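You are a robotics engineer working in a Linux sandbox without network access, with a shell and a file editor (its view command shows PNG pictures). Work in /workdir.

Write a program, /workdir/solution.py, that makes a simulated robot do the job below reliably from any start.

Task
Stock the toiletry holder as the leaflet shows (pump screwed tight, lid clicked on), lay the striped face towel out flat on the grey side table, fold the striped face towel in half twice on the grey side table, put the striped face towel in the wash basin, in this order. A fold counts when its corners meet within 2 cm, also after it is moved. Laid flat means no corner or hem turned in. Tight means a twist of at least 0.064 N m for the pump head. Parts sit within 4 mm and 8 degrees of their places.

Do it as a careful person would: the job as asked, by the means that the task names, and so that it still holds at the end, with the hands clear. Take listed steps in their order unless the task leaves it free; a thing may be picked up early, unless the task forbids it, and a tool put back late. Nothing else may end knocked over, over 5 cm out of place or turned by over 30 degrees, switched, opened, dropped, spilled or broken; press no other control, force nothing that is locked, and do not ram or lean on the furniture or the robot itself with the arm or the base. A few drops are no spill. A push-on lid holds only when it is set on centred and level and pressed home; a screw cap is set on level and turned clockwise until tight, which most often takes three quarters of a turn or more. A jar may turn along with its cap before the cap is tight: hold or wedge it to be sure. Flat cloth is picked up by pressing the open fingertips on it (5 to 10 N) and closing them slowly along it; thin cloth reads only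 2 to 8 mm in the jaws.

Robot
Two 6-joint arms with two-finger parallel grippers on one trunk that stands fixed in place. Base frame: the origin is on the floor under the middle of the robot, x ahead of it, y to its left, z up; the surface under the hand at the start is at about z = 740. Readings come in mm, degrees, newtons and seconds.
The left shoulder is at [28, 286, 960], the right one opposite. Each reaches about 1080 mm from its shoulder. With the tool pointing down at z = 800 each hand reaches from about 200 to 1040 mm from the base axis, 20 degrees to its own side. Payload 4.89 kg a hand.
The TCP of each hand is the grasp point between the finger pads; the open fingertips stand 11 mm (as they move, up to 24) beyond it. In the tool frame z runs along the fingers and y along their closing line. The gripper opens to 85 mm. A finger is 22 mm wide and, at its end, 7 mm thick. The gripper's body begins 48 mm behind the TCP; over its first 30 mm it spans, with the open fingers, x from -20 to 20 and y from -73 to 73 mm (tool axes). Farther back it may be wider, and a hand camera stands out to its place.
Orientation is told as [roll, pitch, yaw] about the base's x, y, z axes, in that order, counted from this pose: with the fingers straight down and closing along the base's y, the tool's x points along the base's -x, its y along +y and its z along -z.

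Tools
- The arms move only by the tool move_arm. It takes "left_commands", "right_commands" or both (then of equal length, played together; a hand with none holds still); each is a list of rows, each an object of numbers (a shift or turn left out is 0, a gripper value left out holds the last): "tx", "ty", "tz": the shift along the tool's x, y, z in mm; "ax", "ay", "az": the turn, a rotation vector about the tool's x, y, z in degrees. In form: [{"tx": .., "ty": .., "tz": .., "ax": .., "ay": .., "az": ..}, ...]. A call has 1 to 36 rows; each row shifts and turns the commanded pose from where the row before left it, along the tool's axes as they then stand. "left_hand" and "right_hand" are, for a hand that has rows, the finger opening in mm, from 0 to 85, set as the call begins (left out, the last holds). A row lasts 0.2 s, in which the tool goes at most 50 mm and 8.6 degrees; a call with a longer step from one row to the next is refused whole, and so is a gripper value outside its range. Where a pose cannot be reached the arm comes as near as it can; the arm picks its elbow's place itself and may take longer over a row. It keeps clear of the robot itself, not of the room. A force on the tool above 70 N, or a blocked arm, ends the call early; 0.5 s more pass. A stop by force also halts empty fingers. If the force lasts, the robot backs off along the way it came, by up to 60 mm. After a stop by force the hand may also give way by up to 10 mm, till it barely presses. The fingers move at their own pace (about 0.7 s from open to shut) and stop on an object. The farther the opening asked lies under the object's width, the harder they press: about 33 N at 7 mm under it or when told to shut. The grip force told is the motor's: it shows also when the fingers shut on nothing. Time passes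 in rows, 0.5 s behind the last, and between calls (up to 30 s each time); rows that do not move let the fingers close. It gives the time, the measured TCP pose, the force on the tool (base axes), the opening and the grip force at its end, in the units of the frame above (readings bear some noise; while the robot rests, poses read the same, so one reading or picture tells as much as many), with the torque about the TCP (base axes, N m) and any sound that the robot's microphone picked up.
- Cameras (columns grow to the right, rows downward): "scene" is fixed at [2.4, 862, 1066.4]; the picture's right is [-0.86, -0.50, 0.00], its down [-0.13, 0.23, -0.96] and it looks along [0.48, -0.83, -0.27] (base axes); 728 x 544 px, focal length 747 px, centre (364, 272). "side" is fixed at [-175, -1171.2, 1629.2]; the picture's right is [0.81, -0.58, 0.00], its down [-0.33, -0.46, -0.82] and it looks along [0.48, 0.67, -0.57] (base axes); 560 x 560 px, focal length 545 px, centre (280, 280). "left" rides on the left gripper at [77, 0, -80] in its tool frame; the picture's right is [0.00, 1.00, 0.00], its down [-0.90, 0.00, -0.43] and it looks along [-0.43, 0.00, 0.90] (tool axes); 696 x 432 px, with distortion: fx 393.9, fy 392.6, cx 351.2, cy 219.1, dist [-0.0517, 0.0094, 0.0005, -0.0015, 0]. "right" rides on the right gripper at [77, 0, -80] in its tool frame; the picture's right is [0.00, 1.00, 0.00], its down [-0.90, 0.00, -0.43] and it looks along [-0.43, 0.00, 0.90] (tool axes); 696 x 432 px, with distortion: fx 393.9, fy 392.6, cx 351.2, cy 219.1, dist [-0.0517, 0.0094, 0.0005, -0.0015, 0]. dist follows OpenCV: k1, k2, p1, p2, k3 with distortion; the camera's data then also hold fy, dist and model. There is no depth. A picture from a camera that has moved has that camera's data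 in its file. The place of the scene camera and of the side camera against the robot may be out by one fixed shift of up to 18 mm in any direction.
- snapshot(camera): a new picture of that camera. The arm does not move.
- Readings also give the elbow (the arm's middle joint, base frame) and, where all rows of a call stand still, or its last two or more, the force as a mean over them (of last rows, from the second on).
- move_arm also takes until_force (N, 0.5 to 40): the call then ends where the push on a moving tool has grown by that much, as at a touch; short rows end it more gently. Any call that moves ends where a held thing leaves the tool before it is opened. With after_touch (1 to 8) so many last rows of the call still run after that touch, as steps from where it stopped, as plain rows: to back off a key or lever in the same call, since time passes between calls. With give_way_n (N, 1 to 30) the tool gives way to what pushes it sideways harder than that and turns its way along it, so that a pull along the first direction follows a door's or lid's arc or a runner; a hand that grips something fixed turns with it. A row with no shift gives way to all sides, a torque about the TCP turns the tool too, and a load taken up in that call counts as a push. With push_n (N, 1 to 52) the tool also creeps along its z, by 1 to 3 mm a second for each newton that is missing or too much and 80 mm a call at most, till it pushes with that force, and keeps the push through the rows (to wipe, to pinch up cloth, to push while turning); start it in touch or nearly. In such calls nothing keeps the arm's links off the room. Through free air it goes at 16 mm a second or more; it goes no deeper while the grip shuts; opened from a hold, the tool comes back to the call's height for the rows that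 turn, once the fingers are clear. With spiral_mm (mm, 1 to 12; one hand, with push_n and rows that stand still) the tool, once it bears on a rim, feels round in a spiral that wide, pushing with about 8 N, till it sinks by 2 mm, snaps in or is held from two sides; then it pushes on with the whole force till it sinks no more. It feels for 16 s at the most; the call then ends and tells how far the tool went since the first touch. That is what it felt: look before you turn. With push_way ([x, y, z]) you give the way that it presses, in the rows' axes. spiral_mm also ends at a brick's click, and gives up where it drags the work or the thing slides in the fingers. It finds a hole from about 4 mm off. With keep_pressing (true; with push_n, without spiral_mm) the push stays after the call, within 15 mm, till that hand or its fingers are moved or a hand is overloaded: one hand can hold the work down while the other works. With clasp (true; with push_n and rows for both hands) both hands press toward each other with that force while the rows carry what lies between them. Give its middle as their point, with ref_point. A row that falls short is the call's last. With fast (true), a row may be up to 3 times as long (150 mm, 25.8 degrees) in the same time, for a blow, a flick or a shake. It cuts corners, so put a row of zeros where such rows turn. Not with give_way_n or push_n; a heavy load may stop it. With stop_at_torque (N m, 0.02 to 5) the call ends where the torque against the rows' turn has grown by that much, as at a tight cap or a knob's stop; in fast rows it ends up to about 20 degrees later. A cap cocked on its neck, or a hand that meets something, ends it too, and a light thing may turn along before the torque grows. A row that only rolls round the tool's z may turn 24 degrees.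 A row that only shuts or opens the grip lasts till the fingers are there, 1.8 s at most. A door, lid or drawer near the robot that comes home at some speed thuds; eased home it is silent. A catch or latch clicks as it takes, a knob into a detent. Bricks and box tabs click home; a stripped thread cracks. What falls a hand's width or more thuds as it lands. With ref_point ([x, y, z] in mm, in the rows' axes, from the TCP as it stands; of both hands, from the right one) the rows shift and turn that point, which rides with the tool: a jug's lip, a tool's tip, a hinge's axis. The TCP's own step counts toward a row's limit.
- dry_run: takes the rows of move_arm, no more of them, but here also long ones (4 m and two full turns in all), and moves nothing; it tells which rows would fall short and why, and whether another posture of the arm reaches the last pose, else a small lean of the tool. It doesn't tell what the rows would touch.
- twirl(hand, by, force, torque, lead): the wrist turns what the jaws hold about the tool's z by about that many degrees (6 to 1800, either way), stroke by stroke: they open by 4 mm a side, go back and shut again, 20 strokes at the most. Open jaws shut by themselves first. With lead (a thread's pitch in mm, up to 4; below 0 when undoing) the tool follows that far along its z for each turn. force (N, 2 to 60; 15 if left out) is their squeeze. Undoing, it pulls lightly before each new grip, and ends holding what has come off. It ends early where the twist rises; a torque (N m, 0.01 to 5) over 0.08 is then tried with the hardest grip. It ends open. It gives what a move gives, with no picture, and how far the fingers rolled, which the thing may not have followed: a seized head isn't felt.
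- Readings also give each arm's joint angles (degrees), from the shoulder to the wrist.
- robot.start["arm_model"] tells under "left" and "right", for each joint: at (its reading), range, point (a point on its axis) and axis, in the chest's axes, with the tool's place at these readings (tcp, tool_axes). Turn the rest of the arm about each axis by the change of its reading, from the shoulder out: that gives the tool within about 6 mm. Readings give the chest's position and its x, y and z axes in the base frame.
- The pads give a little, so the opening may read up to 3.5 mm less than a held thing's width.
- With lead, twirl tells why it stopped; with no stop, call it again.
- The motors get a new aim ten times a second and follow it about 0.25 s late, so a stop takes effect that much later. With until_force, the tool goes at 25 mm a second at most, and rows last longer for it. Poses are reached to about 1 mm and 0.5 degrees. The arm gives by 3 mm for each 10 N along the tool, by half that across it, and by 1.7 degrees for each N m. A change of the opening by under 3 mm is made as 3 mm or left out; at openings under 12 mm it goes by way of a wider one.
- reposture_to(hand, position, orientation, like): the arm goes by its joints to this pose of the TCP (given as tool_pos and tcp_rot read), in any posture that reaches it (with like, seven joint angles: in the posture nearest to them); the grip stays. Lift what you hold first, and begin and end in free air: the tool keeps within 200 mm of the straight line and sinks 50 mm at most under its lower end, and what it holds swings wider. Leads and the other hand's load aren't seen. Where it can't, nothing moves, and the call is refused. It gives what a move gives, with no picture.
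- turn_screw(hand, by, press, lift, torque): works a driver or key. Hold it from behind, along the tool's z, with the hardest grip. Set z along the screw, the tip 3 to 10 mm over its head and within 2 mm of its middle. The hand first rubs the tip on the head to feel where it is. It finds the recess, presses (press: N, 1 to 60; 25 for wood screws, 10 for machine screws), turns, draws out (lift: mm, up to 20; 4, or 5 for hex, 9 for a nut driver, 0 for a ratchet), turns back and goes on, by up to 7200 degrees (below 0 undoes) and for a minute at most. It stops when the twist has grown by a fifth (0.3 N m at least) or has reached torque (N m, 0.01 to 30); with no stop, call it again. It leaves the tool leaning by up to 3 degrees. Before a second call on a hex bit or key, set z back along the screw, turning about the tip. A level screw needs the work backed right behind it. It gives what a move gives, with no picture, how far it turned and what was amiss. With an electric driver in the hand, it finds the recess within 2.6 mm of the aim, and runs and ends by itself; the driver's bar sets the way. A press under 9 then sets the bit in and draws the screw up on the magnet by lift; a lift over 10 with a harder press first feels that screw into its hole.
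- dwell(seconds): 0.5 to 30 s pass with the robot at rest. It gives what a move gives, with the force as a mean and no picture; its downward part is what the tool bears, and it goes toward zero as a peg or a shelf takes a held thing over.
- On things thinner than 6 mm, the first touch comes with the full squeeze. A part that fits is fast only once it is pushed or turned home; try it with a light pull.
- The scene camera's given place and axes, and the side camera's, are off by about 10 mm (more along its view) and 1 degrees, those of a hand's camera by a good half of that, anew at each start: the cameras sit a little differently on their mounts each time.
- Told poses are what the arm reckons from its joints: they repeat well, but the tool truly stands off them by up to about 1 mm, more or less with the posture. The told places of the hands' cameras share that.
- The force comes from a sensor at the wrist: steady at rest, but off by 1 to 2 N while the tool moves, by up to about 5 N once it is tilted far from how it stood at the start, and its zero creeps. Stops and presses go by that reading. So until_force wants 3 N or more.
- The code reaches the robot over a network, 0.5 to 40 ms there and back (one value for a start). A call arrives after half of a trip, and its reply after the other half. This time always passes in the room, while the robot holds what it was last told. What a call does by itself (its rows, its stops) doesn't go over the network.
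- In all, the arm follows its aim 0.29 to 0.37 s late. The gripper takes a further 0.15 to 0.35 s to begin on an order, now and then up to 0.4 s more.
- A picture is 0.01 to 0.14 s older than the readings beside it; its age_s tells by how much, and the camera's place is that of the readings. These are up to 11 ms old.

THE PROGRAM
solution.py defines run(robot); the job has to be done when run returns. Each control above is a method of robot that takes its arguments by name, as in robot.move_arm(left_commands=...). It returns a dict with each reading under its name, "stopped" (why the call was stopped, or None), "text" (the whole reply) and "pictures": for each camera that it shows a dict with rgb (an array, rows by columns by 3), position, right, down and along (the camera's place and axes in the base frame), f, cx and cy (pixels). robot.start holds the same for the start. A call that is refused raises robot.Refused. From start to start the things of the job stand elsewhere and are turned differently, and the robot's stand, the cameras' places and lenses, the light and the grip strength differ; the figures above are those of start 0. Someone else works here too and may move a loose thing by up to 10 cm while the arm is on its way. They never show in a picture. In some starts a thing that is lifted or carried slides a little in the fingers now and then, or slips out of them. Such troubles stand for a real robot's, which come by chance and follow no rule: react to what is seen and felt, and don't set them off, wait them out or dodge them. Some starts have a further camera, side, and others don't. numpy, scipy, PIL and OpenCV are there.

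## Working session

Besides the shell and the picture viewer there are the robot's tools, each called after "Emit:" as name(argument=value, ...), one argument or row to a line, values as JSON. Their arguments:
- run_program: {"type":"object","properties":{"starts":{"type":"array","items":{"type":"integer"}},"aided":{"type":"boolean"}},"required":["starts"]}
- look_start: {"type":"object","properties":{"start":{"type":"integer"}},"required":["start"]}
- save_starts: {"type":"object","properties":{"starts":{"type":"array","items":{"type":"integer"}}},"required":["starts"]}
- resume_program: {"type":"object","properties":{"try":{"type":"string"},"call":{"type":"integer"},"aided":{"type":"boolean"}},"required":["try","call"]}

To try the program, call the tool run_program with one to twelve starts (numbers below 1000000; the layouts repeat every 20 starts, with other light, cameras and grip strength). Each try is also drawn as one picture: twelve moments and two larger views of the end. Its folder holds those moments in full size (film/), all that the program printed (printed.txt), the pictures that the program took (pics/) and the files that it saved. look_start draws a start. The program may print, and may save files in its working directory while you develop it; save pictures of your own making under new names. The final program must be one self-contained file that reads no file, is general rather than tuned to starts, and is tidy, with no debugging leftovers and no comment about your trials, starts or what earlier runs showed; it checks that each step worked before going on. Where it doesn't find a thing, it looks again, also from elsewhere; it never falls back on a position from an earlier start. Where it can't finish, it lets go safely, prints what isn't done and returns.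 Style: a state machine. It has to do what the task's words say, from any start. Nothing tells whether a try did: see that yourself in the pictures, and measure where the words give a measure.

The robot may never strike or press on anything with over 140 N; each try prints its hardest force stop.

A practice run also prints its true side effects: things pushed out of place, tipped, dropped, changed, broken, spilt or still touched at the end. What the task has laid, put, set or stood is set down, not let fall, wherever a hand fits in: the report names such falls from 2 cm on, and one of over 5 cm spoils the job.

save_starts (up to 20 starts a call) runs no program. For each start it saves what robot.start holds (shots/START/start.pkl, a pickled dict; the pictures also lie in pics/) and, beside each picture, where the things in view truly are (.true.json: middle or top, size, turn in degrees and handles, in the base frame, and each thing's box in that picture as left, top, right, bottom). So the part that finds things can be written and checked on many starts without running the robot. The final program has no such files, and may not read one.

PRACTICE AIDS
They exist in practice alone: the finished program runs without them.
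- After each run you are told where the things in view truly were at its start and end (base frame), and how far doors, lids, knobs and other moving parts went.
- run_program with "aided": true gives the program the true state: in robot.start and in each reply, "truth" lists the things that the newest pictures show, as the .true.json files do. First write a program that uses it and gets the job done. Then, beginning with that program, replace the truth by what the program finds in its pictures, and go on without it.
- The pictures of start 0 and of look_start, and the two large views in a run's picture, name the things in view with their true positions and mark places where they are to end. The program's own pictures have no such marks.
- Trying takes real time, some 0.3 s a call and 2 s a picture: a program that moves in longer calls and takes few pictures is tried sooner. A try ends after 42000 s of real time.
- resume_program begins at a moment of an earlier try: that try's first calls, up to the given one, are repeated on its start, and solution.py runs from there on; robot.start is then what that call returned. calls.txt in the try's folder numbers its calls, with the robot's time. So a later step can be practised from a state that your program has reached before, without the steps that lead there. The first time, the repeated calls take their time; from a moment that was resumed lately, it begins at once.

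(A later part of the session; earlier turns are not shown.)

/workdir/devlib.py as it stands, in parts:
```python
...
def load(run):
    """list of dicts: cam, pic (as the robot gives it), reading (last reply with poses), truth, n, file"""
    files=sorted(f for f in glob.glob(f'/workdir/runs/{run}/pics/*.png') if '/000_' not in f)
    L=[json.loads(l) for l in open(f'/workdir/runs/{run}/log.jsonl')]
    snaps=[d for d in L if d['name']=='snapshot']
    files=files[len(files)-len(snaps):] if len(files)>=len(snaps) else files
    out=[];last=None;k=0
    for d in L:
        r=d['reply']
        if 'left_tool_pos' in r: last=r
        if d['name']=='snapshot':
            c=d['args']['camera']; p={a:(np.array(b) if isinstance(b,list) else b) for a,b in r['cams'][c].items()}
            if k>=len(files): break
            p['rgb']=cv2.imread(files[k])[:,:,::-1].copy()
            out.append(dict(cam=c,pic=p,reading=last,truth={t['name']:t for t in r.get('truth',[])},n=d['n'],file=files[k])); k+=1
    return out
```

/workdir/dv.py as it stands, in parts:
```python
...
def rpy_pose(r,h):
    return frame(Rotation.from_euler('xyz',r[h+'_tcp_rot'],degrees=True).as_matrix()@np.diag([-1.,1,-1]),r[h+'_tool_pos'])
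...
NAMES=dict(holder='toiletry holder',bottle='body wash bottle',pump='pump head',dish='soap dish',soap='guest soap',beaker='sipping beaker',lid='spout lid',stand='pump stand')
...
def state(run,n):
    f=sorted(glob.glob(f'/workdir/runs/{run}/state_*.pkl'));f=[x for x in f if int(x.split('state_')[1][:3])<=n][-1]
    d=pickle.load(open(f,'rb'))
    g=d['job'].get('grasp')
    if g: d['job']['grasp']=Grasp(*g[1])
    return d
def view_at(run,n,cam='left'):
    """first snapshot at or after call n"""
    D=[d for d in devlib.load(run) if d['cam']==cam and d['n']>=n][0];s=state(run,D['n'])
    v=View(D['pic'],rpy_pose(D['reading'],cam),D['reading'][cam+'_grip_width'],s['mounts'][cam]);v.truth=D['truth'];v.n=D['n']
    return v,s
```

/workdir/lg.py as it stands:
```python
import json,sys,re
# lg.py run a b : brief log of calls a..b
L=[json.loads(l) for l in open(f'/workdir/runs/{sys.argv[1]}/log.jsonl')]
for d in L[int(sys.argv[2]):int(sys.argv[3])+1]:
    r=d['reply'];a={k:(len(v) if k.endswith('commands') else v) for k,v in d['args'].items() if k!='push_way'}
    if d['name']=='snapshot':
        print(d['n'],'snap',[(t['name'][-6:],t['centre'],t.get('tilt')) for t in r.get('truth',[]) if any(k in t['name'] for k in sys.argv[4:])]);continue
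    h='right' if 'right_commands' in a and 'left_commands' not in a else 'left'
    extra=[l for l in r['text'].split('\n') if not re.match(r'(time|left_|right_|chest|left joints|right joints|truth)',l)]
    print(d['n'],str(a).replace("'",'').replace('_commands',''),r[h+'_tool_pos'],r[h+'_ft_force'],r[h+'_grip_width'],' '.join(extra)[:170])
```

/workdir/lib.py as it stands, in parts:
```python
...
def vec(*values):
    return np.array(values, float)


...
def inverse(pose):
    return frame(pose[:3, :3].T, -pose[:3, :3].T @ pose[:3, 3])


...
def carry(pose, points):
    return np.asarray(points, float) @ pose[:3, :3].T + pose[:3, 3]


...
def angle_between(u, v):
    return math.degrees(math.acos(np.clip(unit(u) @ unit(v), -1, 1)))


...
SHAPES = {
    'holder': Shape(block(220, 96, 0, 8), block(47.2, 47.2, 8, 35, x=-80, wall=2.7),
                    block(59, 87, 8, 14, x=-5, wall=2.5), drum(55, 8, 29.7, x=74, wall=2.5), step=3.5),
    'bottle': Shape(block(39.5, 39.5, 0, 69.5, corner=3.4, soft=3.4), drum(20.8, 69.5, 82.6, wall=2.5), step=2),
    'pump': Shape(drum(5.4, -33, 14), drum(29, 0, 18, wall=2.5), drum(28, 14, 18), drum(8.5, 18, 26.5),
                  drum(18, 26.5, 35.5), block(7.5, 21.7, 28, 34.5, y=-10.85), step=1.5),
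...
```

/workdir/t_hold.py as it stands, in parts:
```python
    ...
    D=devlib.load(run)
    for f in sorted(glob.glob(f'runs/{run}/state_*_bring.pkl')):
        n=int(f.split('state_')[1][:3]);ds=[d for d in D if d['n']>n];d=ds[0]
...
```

View /workdir/v/a.png

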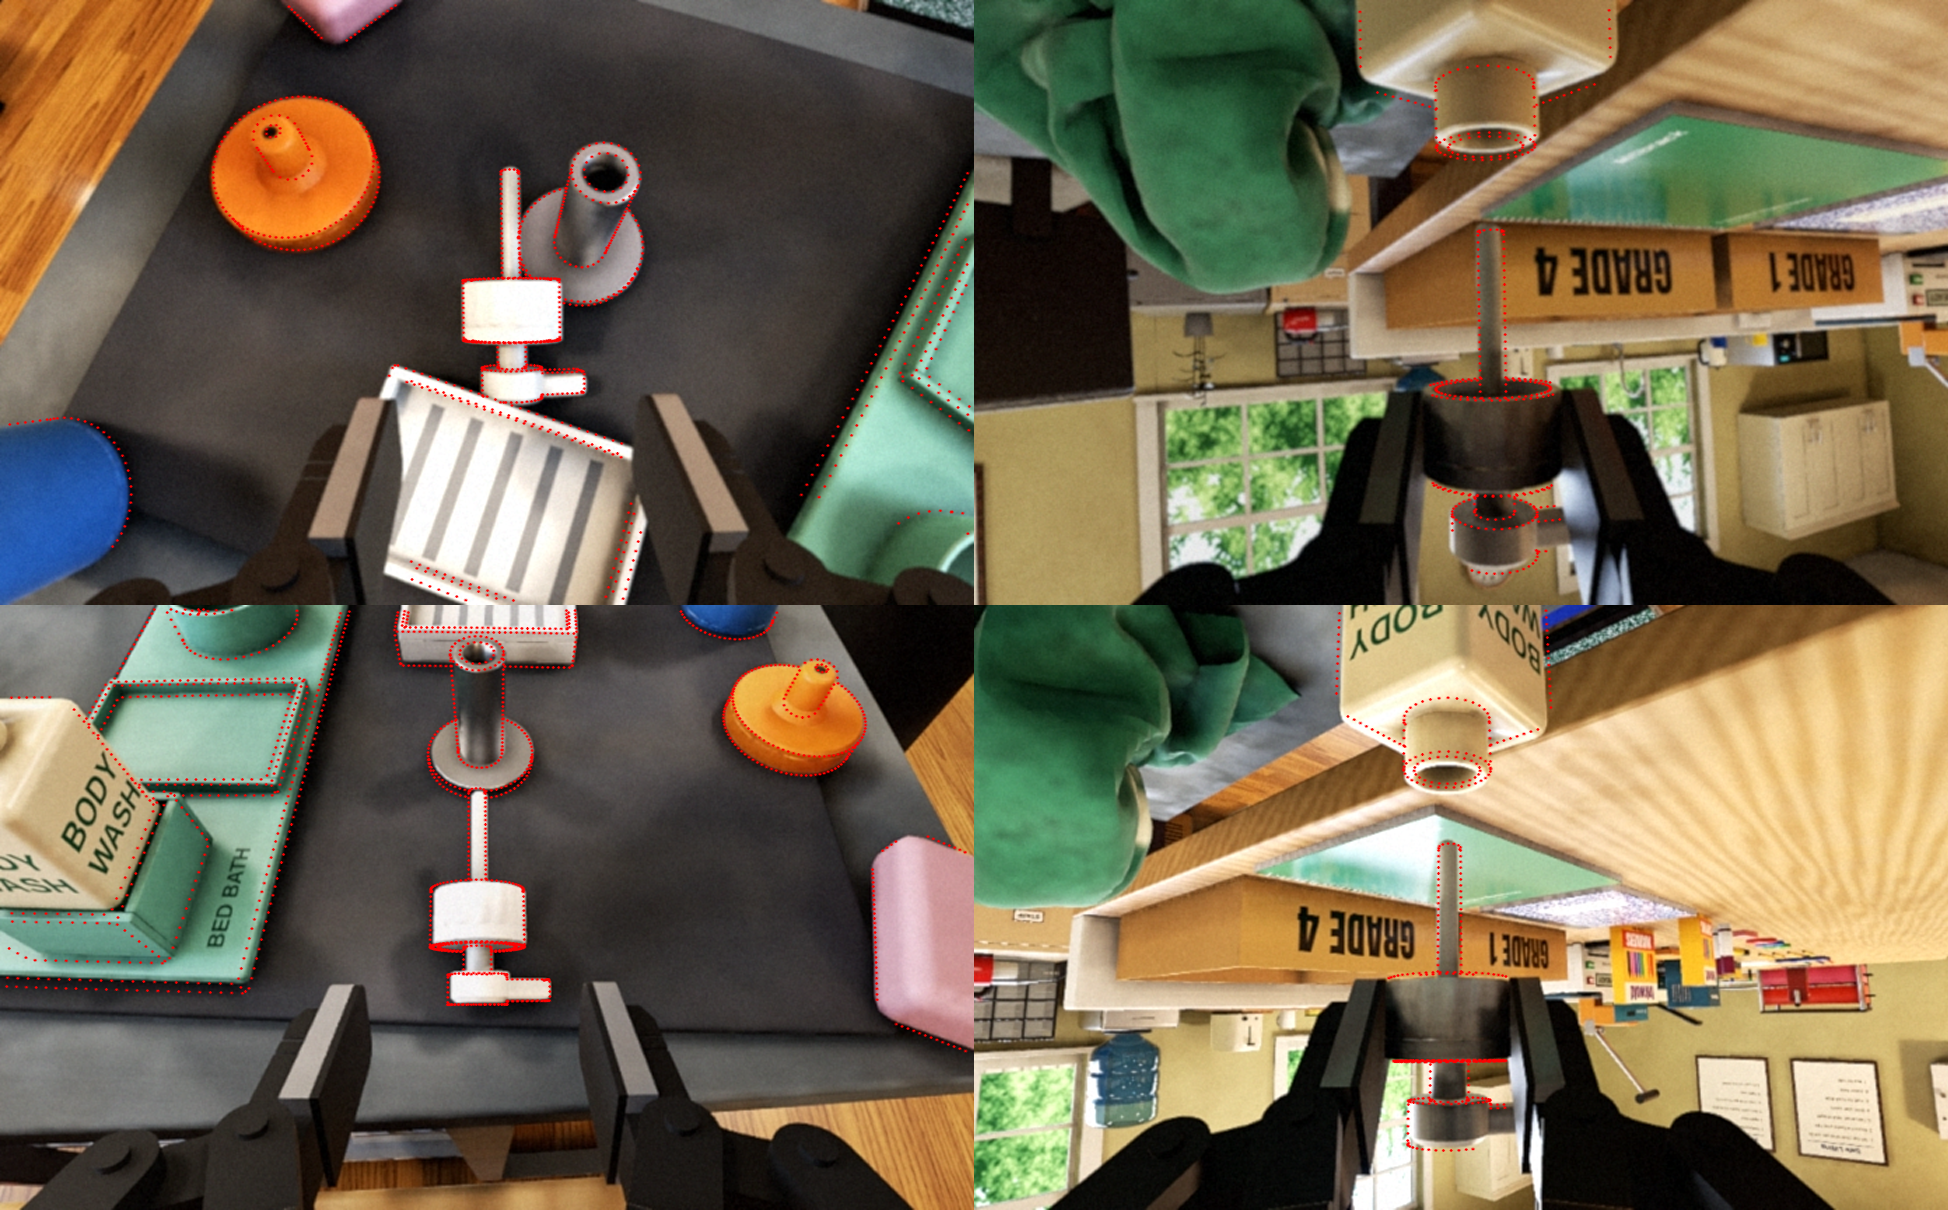

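```bash
cd /workdir; echo '#### 11'; python nts.py 014_start11 0 620| grep -v '^recover' | cut -c1-330; echo '#### 5'; python nts.py 014_start5 150 300| grep -v '^recover' | cut -c1-330
```

```text
#### 11

map_table None 0: find holder 0.53; find beaker 0.53; find soap 0.9; find lid 0.74; find dish 0.31; find bottle 0.54; find pump 0.6; T dish 0.3 0.24 False; mapped 384 ['dish']; 
survey None 12: find dish 0.49; 
take bottle 20: plan bottle 0.1 True 40 60 0 1; grip 38.7 25.3; 
bring bottle 26: hold 0.65 38.7; 
seat bottle 29: seat True 4.2; 
survey bottle 32: T bottle 0.72 0.82 [-2.1 0.6 -2.6]; M bottle [2.1 1.3 1.2]; 
take pump 41: shift pump 4.0 6 [462.52 368.51 760.93] -90; plan pump inf False 6 26 0 0; grip 4.8 30.0; 
put_aside pump 47: hold -1.0 4.8; 
survey pump 53: M bottle [2.5 1.7 1.6]; 
take pump 62: plan pump 6.8 True 29 49 46 44; grip 28.3 25.5; 
bring pump 68: hold 0.55 28.3; 
seat pump 71: seat True -0.4; started; 
survey pump 75: M bottle [1.8 1.8 2.7]; M pump [2. -1.1 0.7]; 
screw pump 84: tight 684 [-0.1 -0.02 0.07]; 
survey pump 108: T holder 0.51 0.95 [1.5 3.8 -0.]; M bottle [1. 2. 2.5]; M pump [1.6 -6.9 0.9]; 
take dish 117: plan dish 1.0 True 80 85 2 1; grip 80.0 25.6; 
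bring dish 123: hold 0.36 80.0; moved? 0.66 [0 6.4 -0.3] [1. 0.3 -1.2]; 
seat dish 126: seat True 3.7; spiral 2.8 [0.01 2.42 2.84]; 
survey dish 130: T holder 0.43 0.92 [2.7 0 -0.7]; T dish 0.49 0.87 [0.6 0.3 -2.9]; M bottle [1.3 3.2 2.8]; M pump [1.8 -7.6 0.9]; M dish [0.6 0.7 1.2]; 
take bottle 139: plan bottle 3.6 True 40 60 31 30; grip 38.7 25.9; 
bring bottle 145: hold 0.29 38.7; moved? 0.45 [0 8.6 -0.] [6.1 0 17.5]; 
seat bottle 148: seat True 4.3; 
survey bottle 151: M bottle [1. 2.8 2.2]; M pump [1.6 -7.3 0.7]; M dish [0.5 0.9 1.]; 
take soap 160: shift soap 4.0 42 [466.25 387.25 746.47] 0; plan soap inf False 42 62 28 30; grip 42.4 26.0; 
put_aside soap 166: hold 0.51 42.0; moved? 0.86 [0 2.5 -0.] [0.5 -0.1 3.9]; 
survey soap 172: M bottle [2.3 3. 3.4]; M pump [2.2 -7.6 1.8]; M dish [0.4 0.8 1.]; 
take bottle 181: plan bottle 3.9 True 40 60 32 30; confirm bottle 0.61 0.9 [-1.6 -1. -0.] [0.1 0 -1.4]; grip 39.3 25.3; 
bring bottle 187: hold 0.27 39.3; moved? 0.46 [0 12.1 -0.] [8.7 -0.1 17.6]; 
seat bottle 190: seat True 4.0; 
survey bottle 193: M bottle [1.3 3.1 3.1]; M pump [2.2 -7.6 0.4]; M dish [0.6 0.6 1.1]; 
take bottle 202: plan bottle 4.0 True 40 60 28 31; confirm bottle 0.61 0.93 [0.2 -2.6 -0.] [0 0 -0.8]; grip 39.3 24.9; 
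bring bottle 208: hold 0.24 38.7; moved? 0.49 [0 -0.4 -0.1] [-0.3 -0.1 2.7]; 
seat bottle 211: seat True 28.5; spiral 3.8 [-0.24 4.45 3.77]; 
survey bottle 215: T bottle 0.7 0.76 [0.6 2.9 -0.8]; M bottle [0.5 2.3 1.3]; M pump [1.3 -7.1 1.4]; M dish [0.6 0.7 1.3]; 
take soap 224: plan soap 1.0 True 68 85 1 0; grip 68.0 25.8; 
bring soap 230: hold 0.63 68.0; 
seat soap 233: seat True 1.5; 
survey soap 236: T soap 0.66 0.36 [-0.2 0.5 -1.2]; find soap 0.0; M bottle [0.9 2.5 0.9]; M pump [1.4 -6.9 1.8]; M dish [1. 0.8 1.9]; T soap 0.66 0.36 False; find soap 0.0; M bottle [0.9 2.5 0.9]; M pump [1.4 -6.9 1.8]; M dish [1. 0.8 1.9]; T soap 0.79 0.37 False; find soap 0.0; M bottle [0.9 2.5 0.9]; M pump [1.4 -6.9 1.8]; M d
take beaker 269: plan beaker 0.1 True 47 67 1 1; grip 46.8 25.8; 
bring beaker 275: hold 0.71 46.4; 
seat beaker 278: seat True 0.9; 
survey beaker 281: T soap 0.66 0.42 [1.2 1.5 0.5]; M bottle [0.7 2.5 0.8]; M pump [1.4 -6.9 2.1]; M dish [1.3 1.2 2.1]; M soap [0.5 0.2 3.3]; M beaker [0.9 -0.3 0.8]; 
take lid 290: plan lid 2.2 True 55 75 11 11; grip 52.8 16.0; 
bring lid 296: hold 0.75 54.9; 
seat lid 299: seat True 1.2; 
survey lid 302: T soap 0.67 0.41 [0.1 -0.1 0.5]; T beaker 0.36 0.77 [2.1 -0.1 -0.8]; M bottle [1. 3. 0.8]; M pump [1.4 -6.8 2.]; M dish [1.3 0.9 1.8]; M soap [0.4 0.7 2.6]; M beaker [2.9 -1.1 3.9]; M lid [4. 2.6 4.8]; 
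take lid 311: plan lid 1.2 True 55 75 1 4; grip 54.9 26.0; 
bring lid 317: hold 0.65 54.9; confirm holder 0.53 0.81 [-0.4 -1.5 0.] [0 0 -0.]; 
seat lid 320: seat True 9.0; spiral 2.4 [0.6 -4.22 2.35]; 
survey lid 324: T beaker 0.21 0.56 [0 0 9.8]; T lid 0.6 0.6 [1.7 -6.5 1.2]; find beaker 0.0; M bottle [0.5 2.7 1.1]; M pump [1.2 -6.7 2.2]; M dish [1. 0.9 1.6]; M soap [0.3 0.6 2.7]; T beaker 0.37 0.81 False; M beaker [4.2 -0.7 3.9]; M lid [3.9 2.5 4.2]; 
take beaker 333: shift lid 1.6 55 [466.86 407.24 746.47] 0; plan lid inf False 55 75 3 0; confirm lid 0.67 0.92 [0.4 -0.4 0.] [0 0 -1.5]; grip 54.9 25.8; 
put_aside lid 339: hold 0.71 54.9; 
survey lid 345: T soap 0.67 0.4 [0 -0.2 -0.]; T beaker 0.64 0.87 [4.8 1.5 0.5]; M bottle [0.6 2.3 0.7]; M pump [1.3 -6.7 2.7]; M dish [1.1 1.1 1.4]; M soap [0.3 0.5 2.3]; M beaker [1.5 0.3 0.7]; 
take lid 354: plan lid 1.6 True 55 75 2 1; grip 52.4 15.8; 
bring lid 360: hold 0.71 54.3; 
seat lid 363: seat True 0.8; 
survey lid 366: T soap 0.68 0.4 [0 0.1 0.4]; T beaker 0.34 0.7 [-8.1 -0.6 2.]; find beaker 0.0; find soap 0.0; M bottle [0.9 2.8 0.8]; M pump [1.5 -7.3 1.7]; M dish [1.1 0.7 1.6]; T soap 0.66 0.4 False; T beaker 0.39 0.76 False; M beaker [2.9 -4.3 2.9]; M lid [3.7 5.8 3.3]; find soap 0.0; M bottle [0.9 2.8 0.8]; M pump [1.5 -7.3
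take beaker 383: shift lid 2.0 55 [466.86 407.24 746.47] 0; plan lid inf False 55 75 2 0; grip 54.3 23.1; 
put_aside lid 389: hold 0.77 54.3; 
survey lid 395: T soap 0.64 0.43 [0.7 0.3 -2.2]; T beaker 0.67 0.87 [3.9 0.1 4.2]; M bottle [0.4 2.8 1.2]; M pump [1.3 -7. 1.9]; M dish [1.1 1.2 1.4]; M soap [0.2 0.3 1.9]; M beaker [1.7 0.3 0.8]; 
take lid 404: plan lid 1.5 True 55 75 1 1; grip 52.4 15.4; 
bring lid 410: hold 0.73 54.3; 
seat lid 413: seat True 1.0; 
survey lid 416: T soap 0.66 0.44 [0 0.1 0.3]; T beaker 0.21 0.78 [-5. 0.3 5.2]; find beaker 0.0; M bottle [0.6 2.8 1.3]; M pump [1.2 -6.9 2.3]; M dish [1.1 0.8 1.3]; M soap [0.3 0.7 1.9]; T beaker 0.41 0.74 False; M beaker [2.3 -4.4 2.9]; M lid [3.7 6. 3.2]; 
take beaker 425: shift lid 2.0 55 [466.86 407.24 746.47] 0; plan lid inf False 55 75 2 0; grip 54.3 25.8; 
put_aside lid 431: hold 0.77 54.3; 
survey lid 437: T soap 0.68 0.4 [0 0.2 0.3]; T beaker 0.7 0.87 [3.7 0.4 4.2]; find soap 0.0; M bottle [1.4 4.2 3.2]; M pump [1.3 -8.5 1.9]; M dish [1.2 0.5 2.]; T soap 0.68 0.4 False; M soap [0.3 0.9 2.4]; M beaker [1.8 -0.3 0.9]; 
take bottle 446: plan bottle 3.3 True 40 60 29 30; confirm bottle 0.57 0.92 [0.9 -1.2 -0.] [0 0 -2.4]; grip 39.3 25.5; 
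bring bottle 452: hold 0.23 38.7; moved? 0.42 [0 0.4 -0.] [0.3 0 3.4]; 
seat bottle 455: seat True 33.2; spiral 8.7 [3.19 0.77 8.7]; 
survey bottle 459: T bottle 0.41 0.79 [6. -2.5 3.]; T pump 0.43 1.0 [0.4 -4.4 -7.2]; T soap 0.66 0.4 [0 -0.1 -0.3]; M bottle [4.4 11.3 11.9]; M pump [4.8 -16. 5.2]; M dish [1.3 0.7 1.8]; M soap [0.2 0.6 2.4]; M beaker [1.8 -0.3 0.7]; 
take bottle 468: plan bottle 5.2 True 40 60 36 30; confirm bottle 0.27 0.76 [-6.8 1.7 0.] [-0.6 0.3 5.8]; grip 40.0 25.1; 
bring bottle 474: hold 0.29 40.0; moved? 0.5 [0 9.2 -0.] [12.1 0 3.2]; confirm holder 0.23 0.83 [2.5 2.2 -0.] [0 0 -2.5]; 
seat bottle 477: seat True 31.7; spiral 30.8 [-1.26 -5.22 30.79]; !! the bottle does not go into its seat; 
survey bottle 485: T holder 0.4 0.84 [8.3 -3.8 0.3]; T bottle 0.35 0.13 [1.3 0.3 -2.7]; T pump 0.18 0.23 [-4. 2.9 6.]; T soap 0.66 0.48 [2.4 -0.6 -0.8]; find bottle 0.38; find pump 0.3; M dish [1.2 1.3 1.]; M soap [2.3 -0.3 1.5]; M beaker [0.9 -0.2 0.9]; 
take bottle 494: plan bottle 0.1 True 40 60 11 1; confirm bottle 0.07 0.6 [2.7 -1.3 -0.] [-0.1 0.1 -0.8]; !! the fingers met something on the way to the bottle; 
survey bottle 500: T pump 0.31 0.27 [-5.1 0.5 -0.8]; T soap 0.62 0.38 [0 0 0.]; find soap 0.0; find bottle 0.37; find pump 0.19; T bottle 0.37 0.06 False; M dish [1.4 0.8 1.4]; T soap 0.62 0.38 False; M beaker [0.8 -0.4 0.7]; find soap 0.0; find bottle 0.72; find pump 0.27; M dish [1.4 0.8 1.4]; T soap 0.78 0.45 False; M soap [2
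take bottle 517: shift bottle 2.0 40 [422. 207.24 765.88] 90; plan bottle inf False 40 60 14 14; grip 38.7 25.5; 
put_aside bottle 523: hold 0.62 38.7; 
survey bottle 529: T pump 0.34 0.64 [0.7 5.6 11.8]; M dish [1.4 0.8 1.4]; M soap [2. 0.3 2.7]; M beaker [1. -0.3 1.]; 
take bottle 538: plan bottle 5.8 True 40 60 35 54; confirm bottle 0.35 0.78 [-0.8 -1.5 0.] [0.1 0 -0.]; grip 38.7 25.3; !! the hand was stopped: stopped in row 4 (left hand): the held thing left the tool; the commanded pose is now the measured one; 
survey bottle 546: find bottle 0.46; M dish [1.4 0.7 1.5]; M soap [2. 0.3 3.4]; M beaker [1. -0.3 1.]; 
take bottle 555: plan bottle 6.0 True 40 60 35 55; grip 38.7 25.0; 
bring bottle 561: hold 0.42 38.7; moved? 0.62 [0 -13.1 0.] [-13.5 0 -4.4]; 
seat bottle 564: seat True 25.0; spiral 1.4 [-0.36 5.61 1.38]; 
survey bottle 568: T holder 0.37 0.81 [-9.6 3.4 0.1]; T soap 0.67 0.4 [1. -0.3 -0.7]; M bottle [0.6 2.7 2.8]; M dish [1.1 0.6 0.5]; M soap [3. -0.4 0.4]; M beaker [1.4 -0.6 0.6]; 
take pump 577: !! there is no way to take the pump; 
survey pump 577: T soap 0.66 0.36 [0 0.1 0.3]; find soap 0.0; M bottle [0.2 2.9 2.2]; M dish [1.1 0.6 0.7]; T soap 0.66 0.36 False; M beaker [1.4 -0.8 0.9]; find soap 0.0; M bottle [0.2 2.9 2.2]; M dish [1.1 0.6 0.7]; T soap 0.75 0.37 False; M beaker [1.4 -0.8 0.9]; find soap 0.0; M bottle [0.2 2.9 2.2]; M dish [1.1 0.6 0.7]; T 
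survey pump 609: find soap 0.0; M bottle [1.9 1.1 3.3]; M dish [1.1 0.7 0.2]; T soap 0.63 0.44 False; M soap [2.9 -0.2 0.2]; M beaker [1.7 -0.5 0.7]; 
take pump 617: !! there is no way to take the pump;
#### 5

survey beaker 178: find dish 0.0; M bottle [0.6 1.4 2.2]; M pump [0.6 -6.6 1.5]; T dish 0.66 0.39 False; M beaker [0.7 1. 0.8]; find dish 0.0; M bottle [0.6 1.4 2.2]; M pump [0.6 -6.6 1.5]; T dish 0.62 0.16 False; M beaker [0.7 1. 0.8]; find dish 0.2; M bottle [0.6 1.4 2.2]; M pump [0.6 -6.6 1.5]; T dish 0.63 0.47 False; M dish 
take lid 202: plan lid 1.6 True 55 75 1 0; grip 52.8 17.4; 
bring lid 208: hold 0.61 54.5; 
seat lid 211: seat True -0.0; 
survey lid 214: T dish 0.67 0.32 [0.3 -0.2 -0.1]; find dish 0.0; M bottle [0.5 1.1 1.8]; M pump [0.3 -6.8 1.4]; T dish 0.65 0.34 False; M beaker [1.2 2.6 3.8]; M lid [2.4 -1. 3.3]; find dish 0.0; M bottle [0.5 1.1 1.8]; M pump [0.3 -6.8 1.4]; T dish 0.67 0.13 False; M beaker [1.2 2.6 3.8]; M lid [2.4 -1. 3.3]; find dish 0.25; M 
press lid 239: press 12 [-2.5 -0.8 11.3] [0.11 -0.48 -0.04]; press 22 [-5.4 -0.6 21.6] [0.46 -0.57 1.16] snap; !! the hand was stopped: stopped in row 3 (left hand): the held thing left the tool; the commanded pose is now the measured one; 
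survey lid 248: T dish 0.63 0.32 [0.4 -0.9 -0.5]; find dish 0.0; M bottle [0.7 1.4 1.9]; M pump [0.3 -6.8 1.]; T dish 0.65 0.32 False; M beaker [3. 1.3 6.7]; M lid [3.5 -1. 6.5]; find dish 0.0; M bottle [0.7 1.4 1.9]; M pump [0.3 -6.8 1.]; T dish 0.62 0.08 False; M beaker [3. 1.3 6.7]; M lid [3.5 -1. 6.5]; find dish 0.27; M bott
take beaker 273: shift lid 1.8 55 [488.95 295.65 746.28] 0; plan lid inf False 55 75 6 0; grip 54.5 23.5; 
put_aside lid 279: !! the hand was stopped: stopped in row 16 (left hand): the held thing left the tool; the commanded pose is now the measured one; 
survey lid 286: T dish 0.7 0.44 [-0.1 -0.7 -1.]; T beaker 0.43 0.0 [0.4 2.2 -5.5]; T lid 0.06 0.0 [4.7 0.6 -2.4]; find beaker 0.0; find lid 0.17; M bottle [0.5 1.7 2.2]; M pump [0.5 -6.9 1.6]; M dish [0.5 0.9 1.1]; M soap [1.1 0 3.3]; T beaker 0.17 0.0 False; find beaker 0.0; find lid 0.14; M bottle [0.5 1.7 2.2]; M pump [0.5 -6
```

```bash
cd /workdir; python lg.py 014_start16 14 23 bottle | cut -c1-260; echo; python lg.py 014_start5 278 282 beaker lid| cut -c1-260; echo;  python lg.py 014_start11 543 545 bottle| cut -c1-260; python - <<'EOF'
import json
L=[json.loads(l) for l in open('/workdir/runs/014_start16/log.jsonl')]
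print([{k:round(v,1) for k,v in r.items()} for r in L[19]['args']['left_commands'][:7]])
print(L[19]['reply']['text'][:900])
EOF
for s in 15 17 10; do python lg.py 014_start$s 100 200 soap | grep -B1 -A1 "left_hand: 78" | tail -7 | cut -c1-200; done
```

```text
14 snap [('bottle', [420.0, 485.0, 787.0], 0)]
15 {left: 1} [420.3, 485.2, 844.0] [-0.4, 0.1, 0.0] 60.5 
16 {left: 6, until_force: 6} [420.9, 485.9, 815.4] [0.2, 0.3, 0.1] 60.5 
17 {left: 1, left_hand: 32.0} [420.8, 485.9, 815.5] [0.0, 0.3, 0.3] 38.8 
18 {left: 4} [420.5, 486.1, 869.9] [-0.2, 0.2, -2.1] 38.8 
19 {left: 11} [508.3, 471.1, 870.0] [-0.3, 0.0, -0.2] 32.5 stopped in row 5 (left hand): the held thing left the tool; the commanded pose is now the measured one
20 {left: 1, left_hand: 44.5} [508.2, 471.1, 870.0] [0.2, 0.1, 0.1] 44.4 
21 {left: 4} [508.5, 471.2, 915.1] [-0.1, -0.1, -0.8] 44.4 
22 {left: 1} [508.5, 471.5, 960.0] [0.1, 0.1, -0.3] 44.4 
23 {left: 6, fast: True, left_hand: 85.0} [459.4, 407.9, 1030.5] [-0.7, 0.0, -0.4] 85.0 

278 {left: 1, left_hand: 47.0} [599.5, 428.3, 840.8] [-1.4, -0.5, 0.3] 54.5 
279 {left: 4} [599.2, 428.3, 895.1] [-0.7, -0.2, -1.4] 54.5 
280 {left: 16} [496.1, 297.9, 824.4] [-1.5, -0.5, 4.7] 55.5 stopped in row 16 (left hand): the held thing left the tool; the commanded pose is now the measured one
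281 {left: 3} [496.5, 297.9, 882.4] [-0.9, -0.2, -1.5] 54.5 
282 {left: 16} [599.0, 429.3, 886.1] [-0.9, -0.6, -0.9] 54.5 

543 {left: 1, left_hand: 32.0} [423.2, 268.3, 774.4] [-2.1, 0.9, -1.2] 38.7 
544 {left: 4} [423.1, 268.4, 829.7] [-2.1, 0.1, -1.9] 30.8 stopped in row 4 (left hand): the held thing left the tool; the commanded pose is now the measured one
545 {left: 1, left_hand: 42.8} [423.1, 268.4, 829.7] [-1.7, 0.2, -2.6] 42.8 
[{'tx': 16.0, 'ty': -15.1, 'tz': 0.4, 'ax': -0.0, 'ay': -0.1, 'az': 6.1}, {'tx': 14.3, 'ty': -16.7, 'tz': 0.3, 'ax': -0.0, 'ay': -0.1, 'az': 6.1}, {'tx': 12.4, 'ty': -18.1, 'tz': 0.3, 'ax': -0.0, 'ay': -0.1, 'az': 6.1}, {'tx': 10.5, 'ty': -19.3, 'tz': 0.3, 'ax': -0.0, 'ay': -0.1, 'az': 6.1}, {'tx': 8.3, 'ty': -20.3, 'tz': 0.3, 'ax': -0.0, 'ay': -0.1, 'az': 6.1}, {'tx': 6.1, 'ty': -21.1, 'tz': 0.3, 'ax': -0.0, 'ay': -0.1, 'az': 6.1}, {'tx': 3.9, 'ty': -21.6, 'tz': 0.3, 'ax': -0.0, 'ay': -0.1, 'az': 6.1}]
time: 33.5
left_tool_pos: [508.3, 471.1, 870.0]
left_tcp_rot: [-0.2, 0.6, 102.4]
left_ft_force: [-0.3, 0.0, -0.2]
left_moment: [0.0, -0.06, -0.01]
left_grip_width: 32.5
left_grip_force: 0.0
left_joint angles: [-24.1, 6.3, 0.0, 127.4, 133.7, 89.4, 78.3]
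left_elbow: [105.0, 433.0, 1382.1]
right_tool_pos: [419.6, -519.8, 1099.9]
right_tcp_rot: [0.0, 0.0, 0.0]
right_ft_force: [-0.6, -0.4, -0.3]
right_moment: [0.07, -0.07, -0.01]
right_grip_width: 85.0
right_grip_force: 0.0
right_joint angles: [-36.5, -19.7, 0.0, 112.3, 92.7, 90.0, -36.5]
right_elbow: [-50.9, -329.1, 1360.1]
left joints allow a turn about the tool's z of: [250.0, -90.0]
chest position: [-0.2, -0.0, 959.9]
chest axes: [[1.0, 0.0, 0.0002], [0.0, 1.0, -0.0001], [-0.0002, 0.0001, 1.0]]
stopped in row 5 (left hand): the held thing left the tool; the commanded pose is now the measured one
176 {left: 3, push_n: 8, spiral_mm: 5} [605.4, 292.8, 794.4] [-10.5, 4.5, 8.0] 67.9 the left tool went since the first touch: [4.8, -3.1, -0.5]
177 {left: 1, left_hand: 78.0} [605.4, 293.0, 794.7] [0.4, 0.0, 0.8] 78.0 
178 {left: 3} [608.7, 287.1, 846.9] [0.2, 0.4, 0.1] 78.0 
164 {left: 11, until_force: 4} [663.3, 331.0, 797.1] [-0.1, -0.6, 1.3] 68.0 stopped in row 8 (left hand): the force on the tool changed by as much as was asked; the commanded pose now lies on the row'
165 {left: 1, left_hand: 78.0} [663.3, 331.0, 797.1] [0.4, -0.4, -0.1] 77.9 
166 {left: 3} [667.3, 330.1, 851.4] [0.0, -0.9, -0.5] 77.9 
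139 {left: 11, until_force: 4} [622.2, 378.8, 794.6] [-0.5, -0.5, 1.3] 68.0 stopped in row 9 (left hand): the force on the tool changed by as much as was asked; the commanded pose now lies on the row'
140 {left: 1, left_hand: 78.0} [622.2, 378.8, 794.6] [-0.7, -0.5, -0.1] 78.0 
141 {left: 3} [622.1, 378.8, 849.4] [-0.5, -1.4, -1.5] 78.0 
```

```bash
cd /workdir; export OMP_NUM_THREADS=1 OPENBLAS_NUM_THREADS=1; cat > t3.py <<'EOF'
from dv import *
import sys
for st in (0,1,2,4,5,10,11,12,15,16,17,18):
    run=f'014_start{st}'
    L=[json.loads(l) for l in open(f'runs/{run}/log.jsonl')]
    out=[]
    for f in sorted(glob.glob(f'runs/{run}/state_*_bring.pkl')+glob.glob(f'runs/{run}/state_*_put_aside.pkl')):
        n=int(f.split('state_')[1][:3]);s=state(run,n);name=s['job']['part']
        d=L[n+2] if n+2<len(L) else None
        if not d or d['name']!='snapshot': continue
        T={t['name']:t for t in d['reply']['truth']}
        tool=rpy_pose(L[n+1]['reply'],'left')
        if NAMES[name] not in T: continue
        p=tool@inverse(s['job']['grasp'].tool)
        mid=SHAPES[name].middle.copy()
        e=np.array(T[NAMES[name]]['centre'])-carry(p,mid)
        if name=='pump': mid=vec(0,-3.6,1.25);e=np.array(T[NAMES[name]]['centre'])-carry(p,mid)
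        tl=T[NAMES[name]].get('tilt',0)-angle_between(p[:3,2],Z)
        h=''
        if NAMES['holder'] in T and 'bring' in f:
            hp=s['scene']['poses']['holder'];eh=np.array(T[NAMES['holder']]['centre'])-carry(hp,SHAPES['holder'].middle)
            h=' H'+','.join(f'{x:.0f}' for x in eh)
        out.append(f"{name}{'*' if 'aside' in f else ''} "+','.join(f'{x:.0f}' for x in e)+f' t{tl:.0f}'+h)
    print(st,' | '.join(out[:11]).replace('-0','0'))
EOF
python t3.py
```

```text
0 bottle -1,0,1 t0 H1,0,0 | pump* -1,0,1 t-2 | pump 1,0,0 t-1 H0,0,1 | dish 0,0,0 t0 H0,0,0 | bottle 3,0,-1 t-4 H-1,1,0
1 bottle 0,0,-1 t0 H0,0,-1 | pump* 0,-1,0 t0 | pump 0,1,-1 t1 H0,0,-1
2 bottle 0,1,2 t-1 H1,0,2 | pump* 1,1,1 t-1 | pump 1,0,1 t0 H2,0,0 | pump* 2,1,0 t-2 | pump 0,0,1 t2 H2,0,1 | pump* 0,0,1 t-1 | pump* 1,2,0 t-1 | pump 1,0,2 t1 H1,0,1 | pump* 1,0,1 t-1 | pump* 1,1,1 t-1 | pump 0,-1,0 t1 H1,0,1
4 bottle 0,0,-2 t1 H-1,-1,-1 | pump* -1,0,-2 t-1 | pump 0,0,-1 t-1 H-1,0,-1 | dish* 0,0,-1 t1 | dish -1,-1,-1 t1 H-2,-1,-1 | soap -2,1,0 t6 H-2,-1,0 | beaker -1,0,0 t-1 H-2,-1,0 | lid -1,0,-1 t-1 H-2,-1,0 | lid -1,0,-2 t0 H-2,-1,0 | lid* 0,0,-2 t1 | lid -1,-1,-1 t-1 H-2,0,-1
5 bottle 1,-1,0 t0 H0,0,1 | pump 0,1,0 t0 H0,0,0 | dish 1,0,0 t2 H0,-1,1 | soap 1,0,0 t2 H0,0,1 | beaker 0,0,1 t1 H0,0,2 | lid -1,0,1 t1 H0,0,1
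10 bottle 0,0,0 t0 H0,0,0 | pump 0,0,0 t1 H0,1,-1 | dish* 0,-1,0 t1 | dish 0,0,1 t0 H0,0,0 | soap 1,-1,0 t2 H0,1,0
11 bottle -1,-1,0 t0 H0,-2,1 | pump* 1,-1,0 t-1 | pump 0,0,1 t0 H0,-2,1 | dish 1,-1,0 t2 H0,-1,1 | bottle 0,-2,-1 t2 H0,-1,2 | soap* 1,-1,-3 t2 | bottle 1,-1,-1 t2 H0,-1,1 | bottle 0,-1,-5 t5 H0,-1,1 | soap 0,-1,0 t2 H0,-2,1 | beaker 0,-2,0 t1 H0,-2,2 | lid 0,-1,0 t0 H1,-2,1
12 bottle 0,1,0 t0 H0,0,0 | pump* 0,0,1 t1 | pump 0,2,1 t2 H0,1,-1 | dish* 0,-1,0 t1 | dish 0,0,1 t0 H-1,1,0 | soap 1,0,0 t2 H0,1,0
15 bottle 1,0,0 t1 H0,0,0 | pump* -1,0,1 t-1 | pump 0,0,0 t-1 H0,0,0 | dish 1,0,1 t0 H0,0,0 | soap* 0,1,1 t0 | soap 1,0,1 t2 H0,0,0
16 bottle 0,1,-1 t0 H-1,0,-2 | pump 1,0,-2 t1 H-1,0,-2 | pump* -1,-1,0 t0 | pump 1,1,-1 t-2 H-1,0,-2 | pump* -1,-1,0 t-1 | pump 1,0,-1 t0 H-1,0,-2 | dish 0,1,0 t-1 H-2,1,-3 | soap -1,0,-1 t0 H-2,0,-2
17 bottle -1,0,-2 t1 H0,0,-1 | pump 0,0,-1 t0 H0,0,-1 | bottle 1,0,-2 t1 H-1,0,-1 | dish 1,0,0 t3 H0,0,-1 | bottle 0,0,-3 t1 H0,0,-1 | soap 0,-1,0 t0 H-1,0,-1 | beaker 0,0,-1 t0 H-1,0,-1 | bottle 0,-1,-2 t1 H0,0,0
18 bottle 0,0,-1 t1 H0,0,-1 | pump* -1,0,0 t0 | pump 0,0,0 t0 H0,0,-1 | dish 0,0,-4 t0 H0,0,-1 | soap* 0,-1,-6 t0 | soap 0,0,0 t2 H0,0,0
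```

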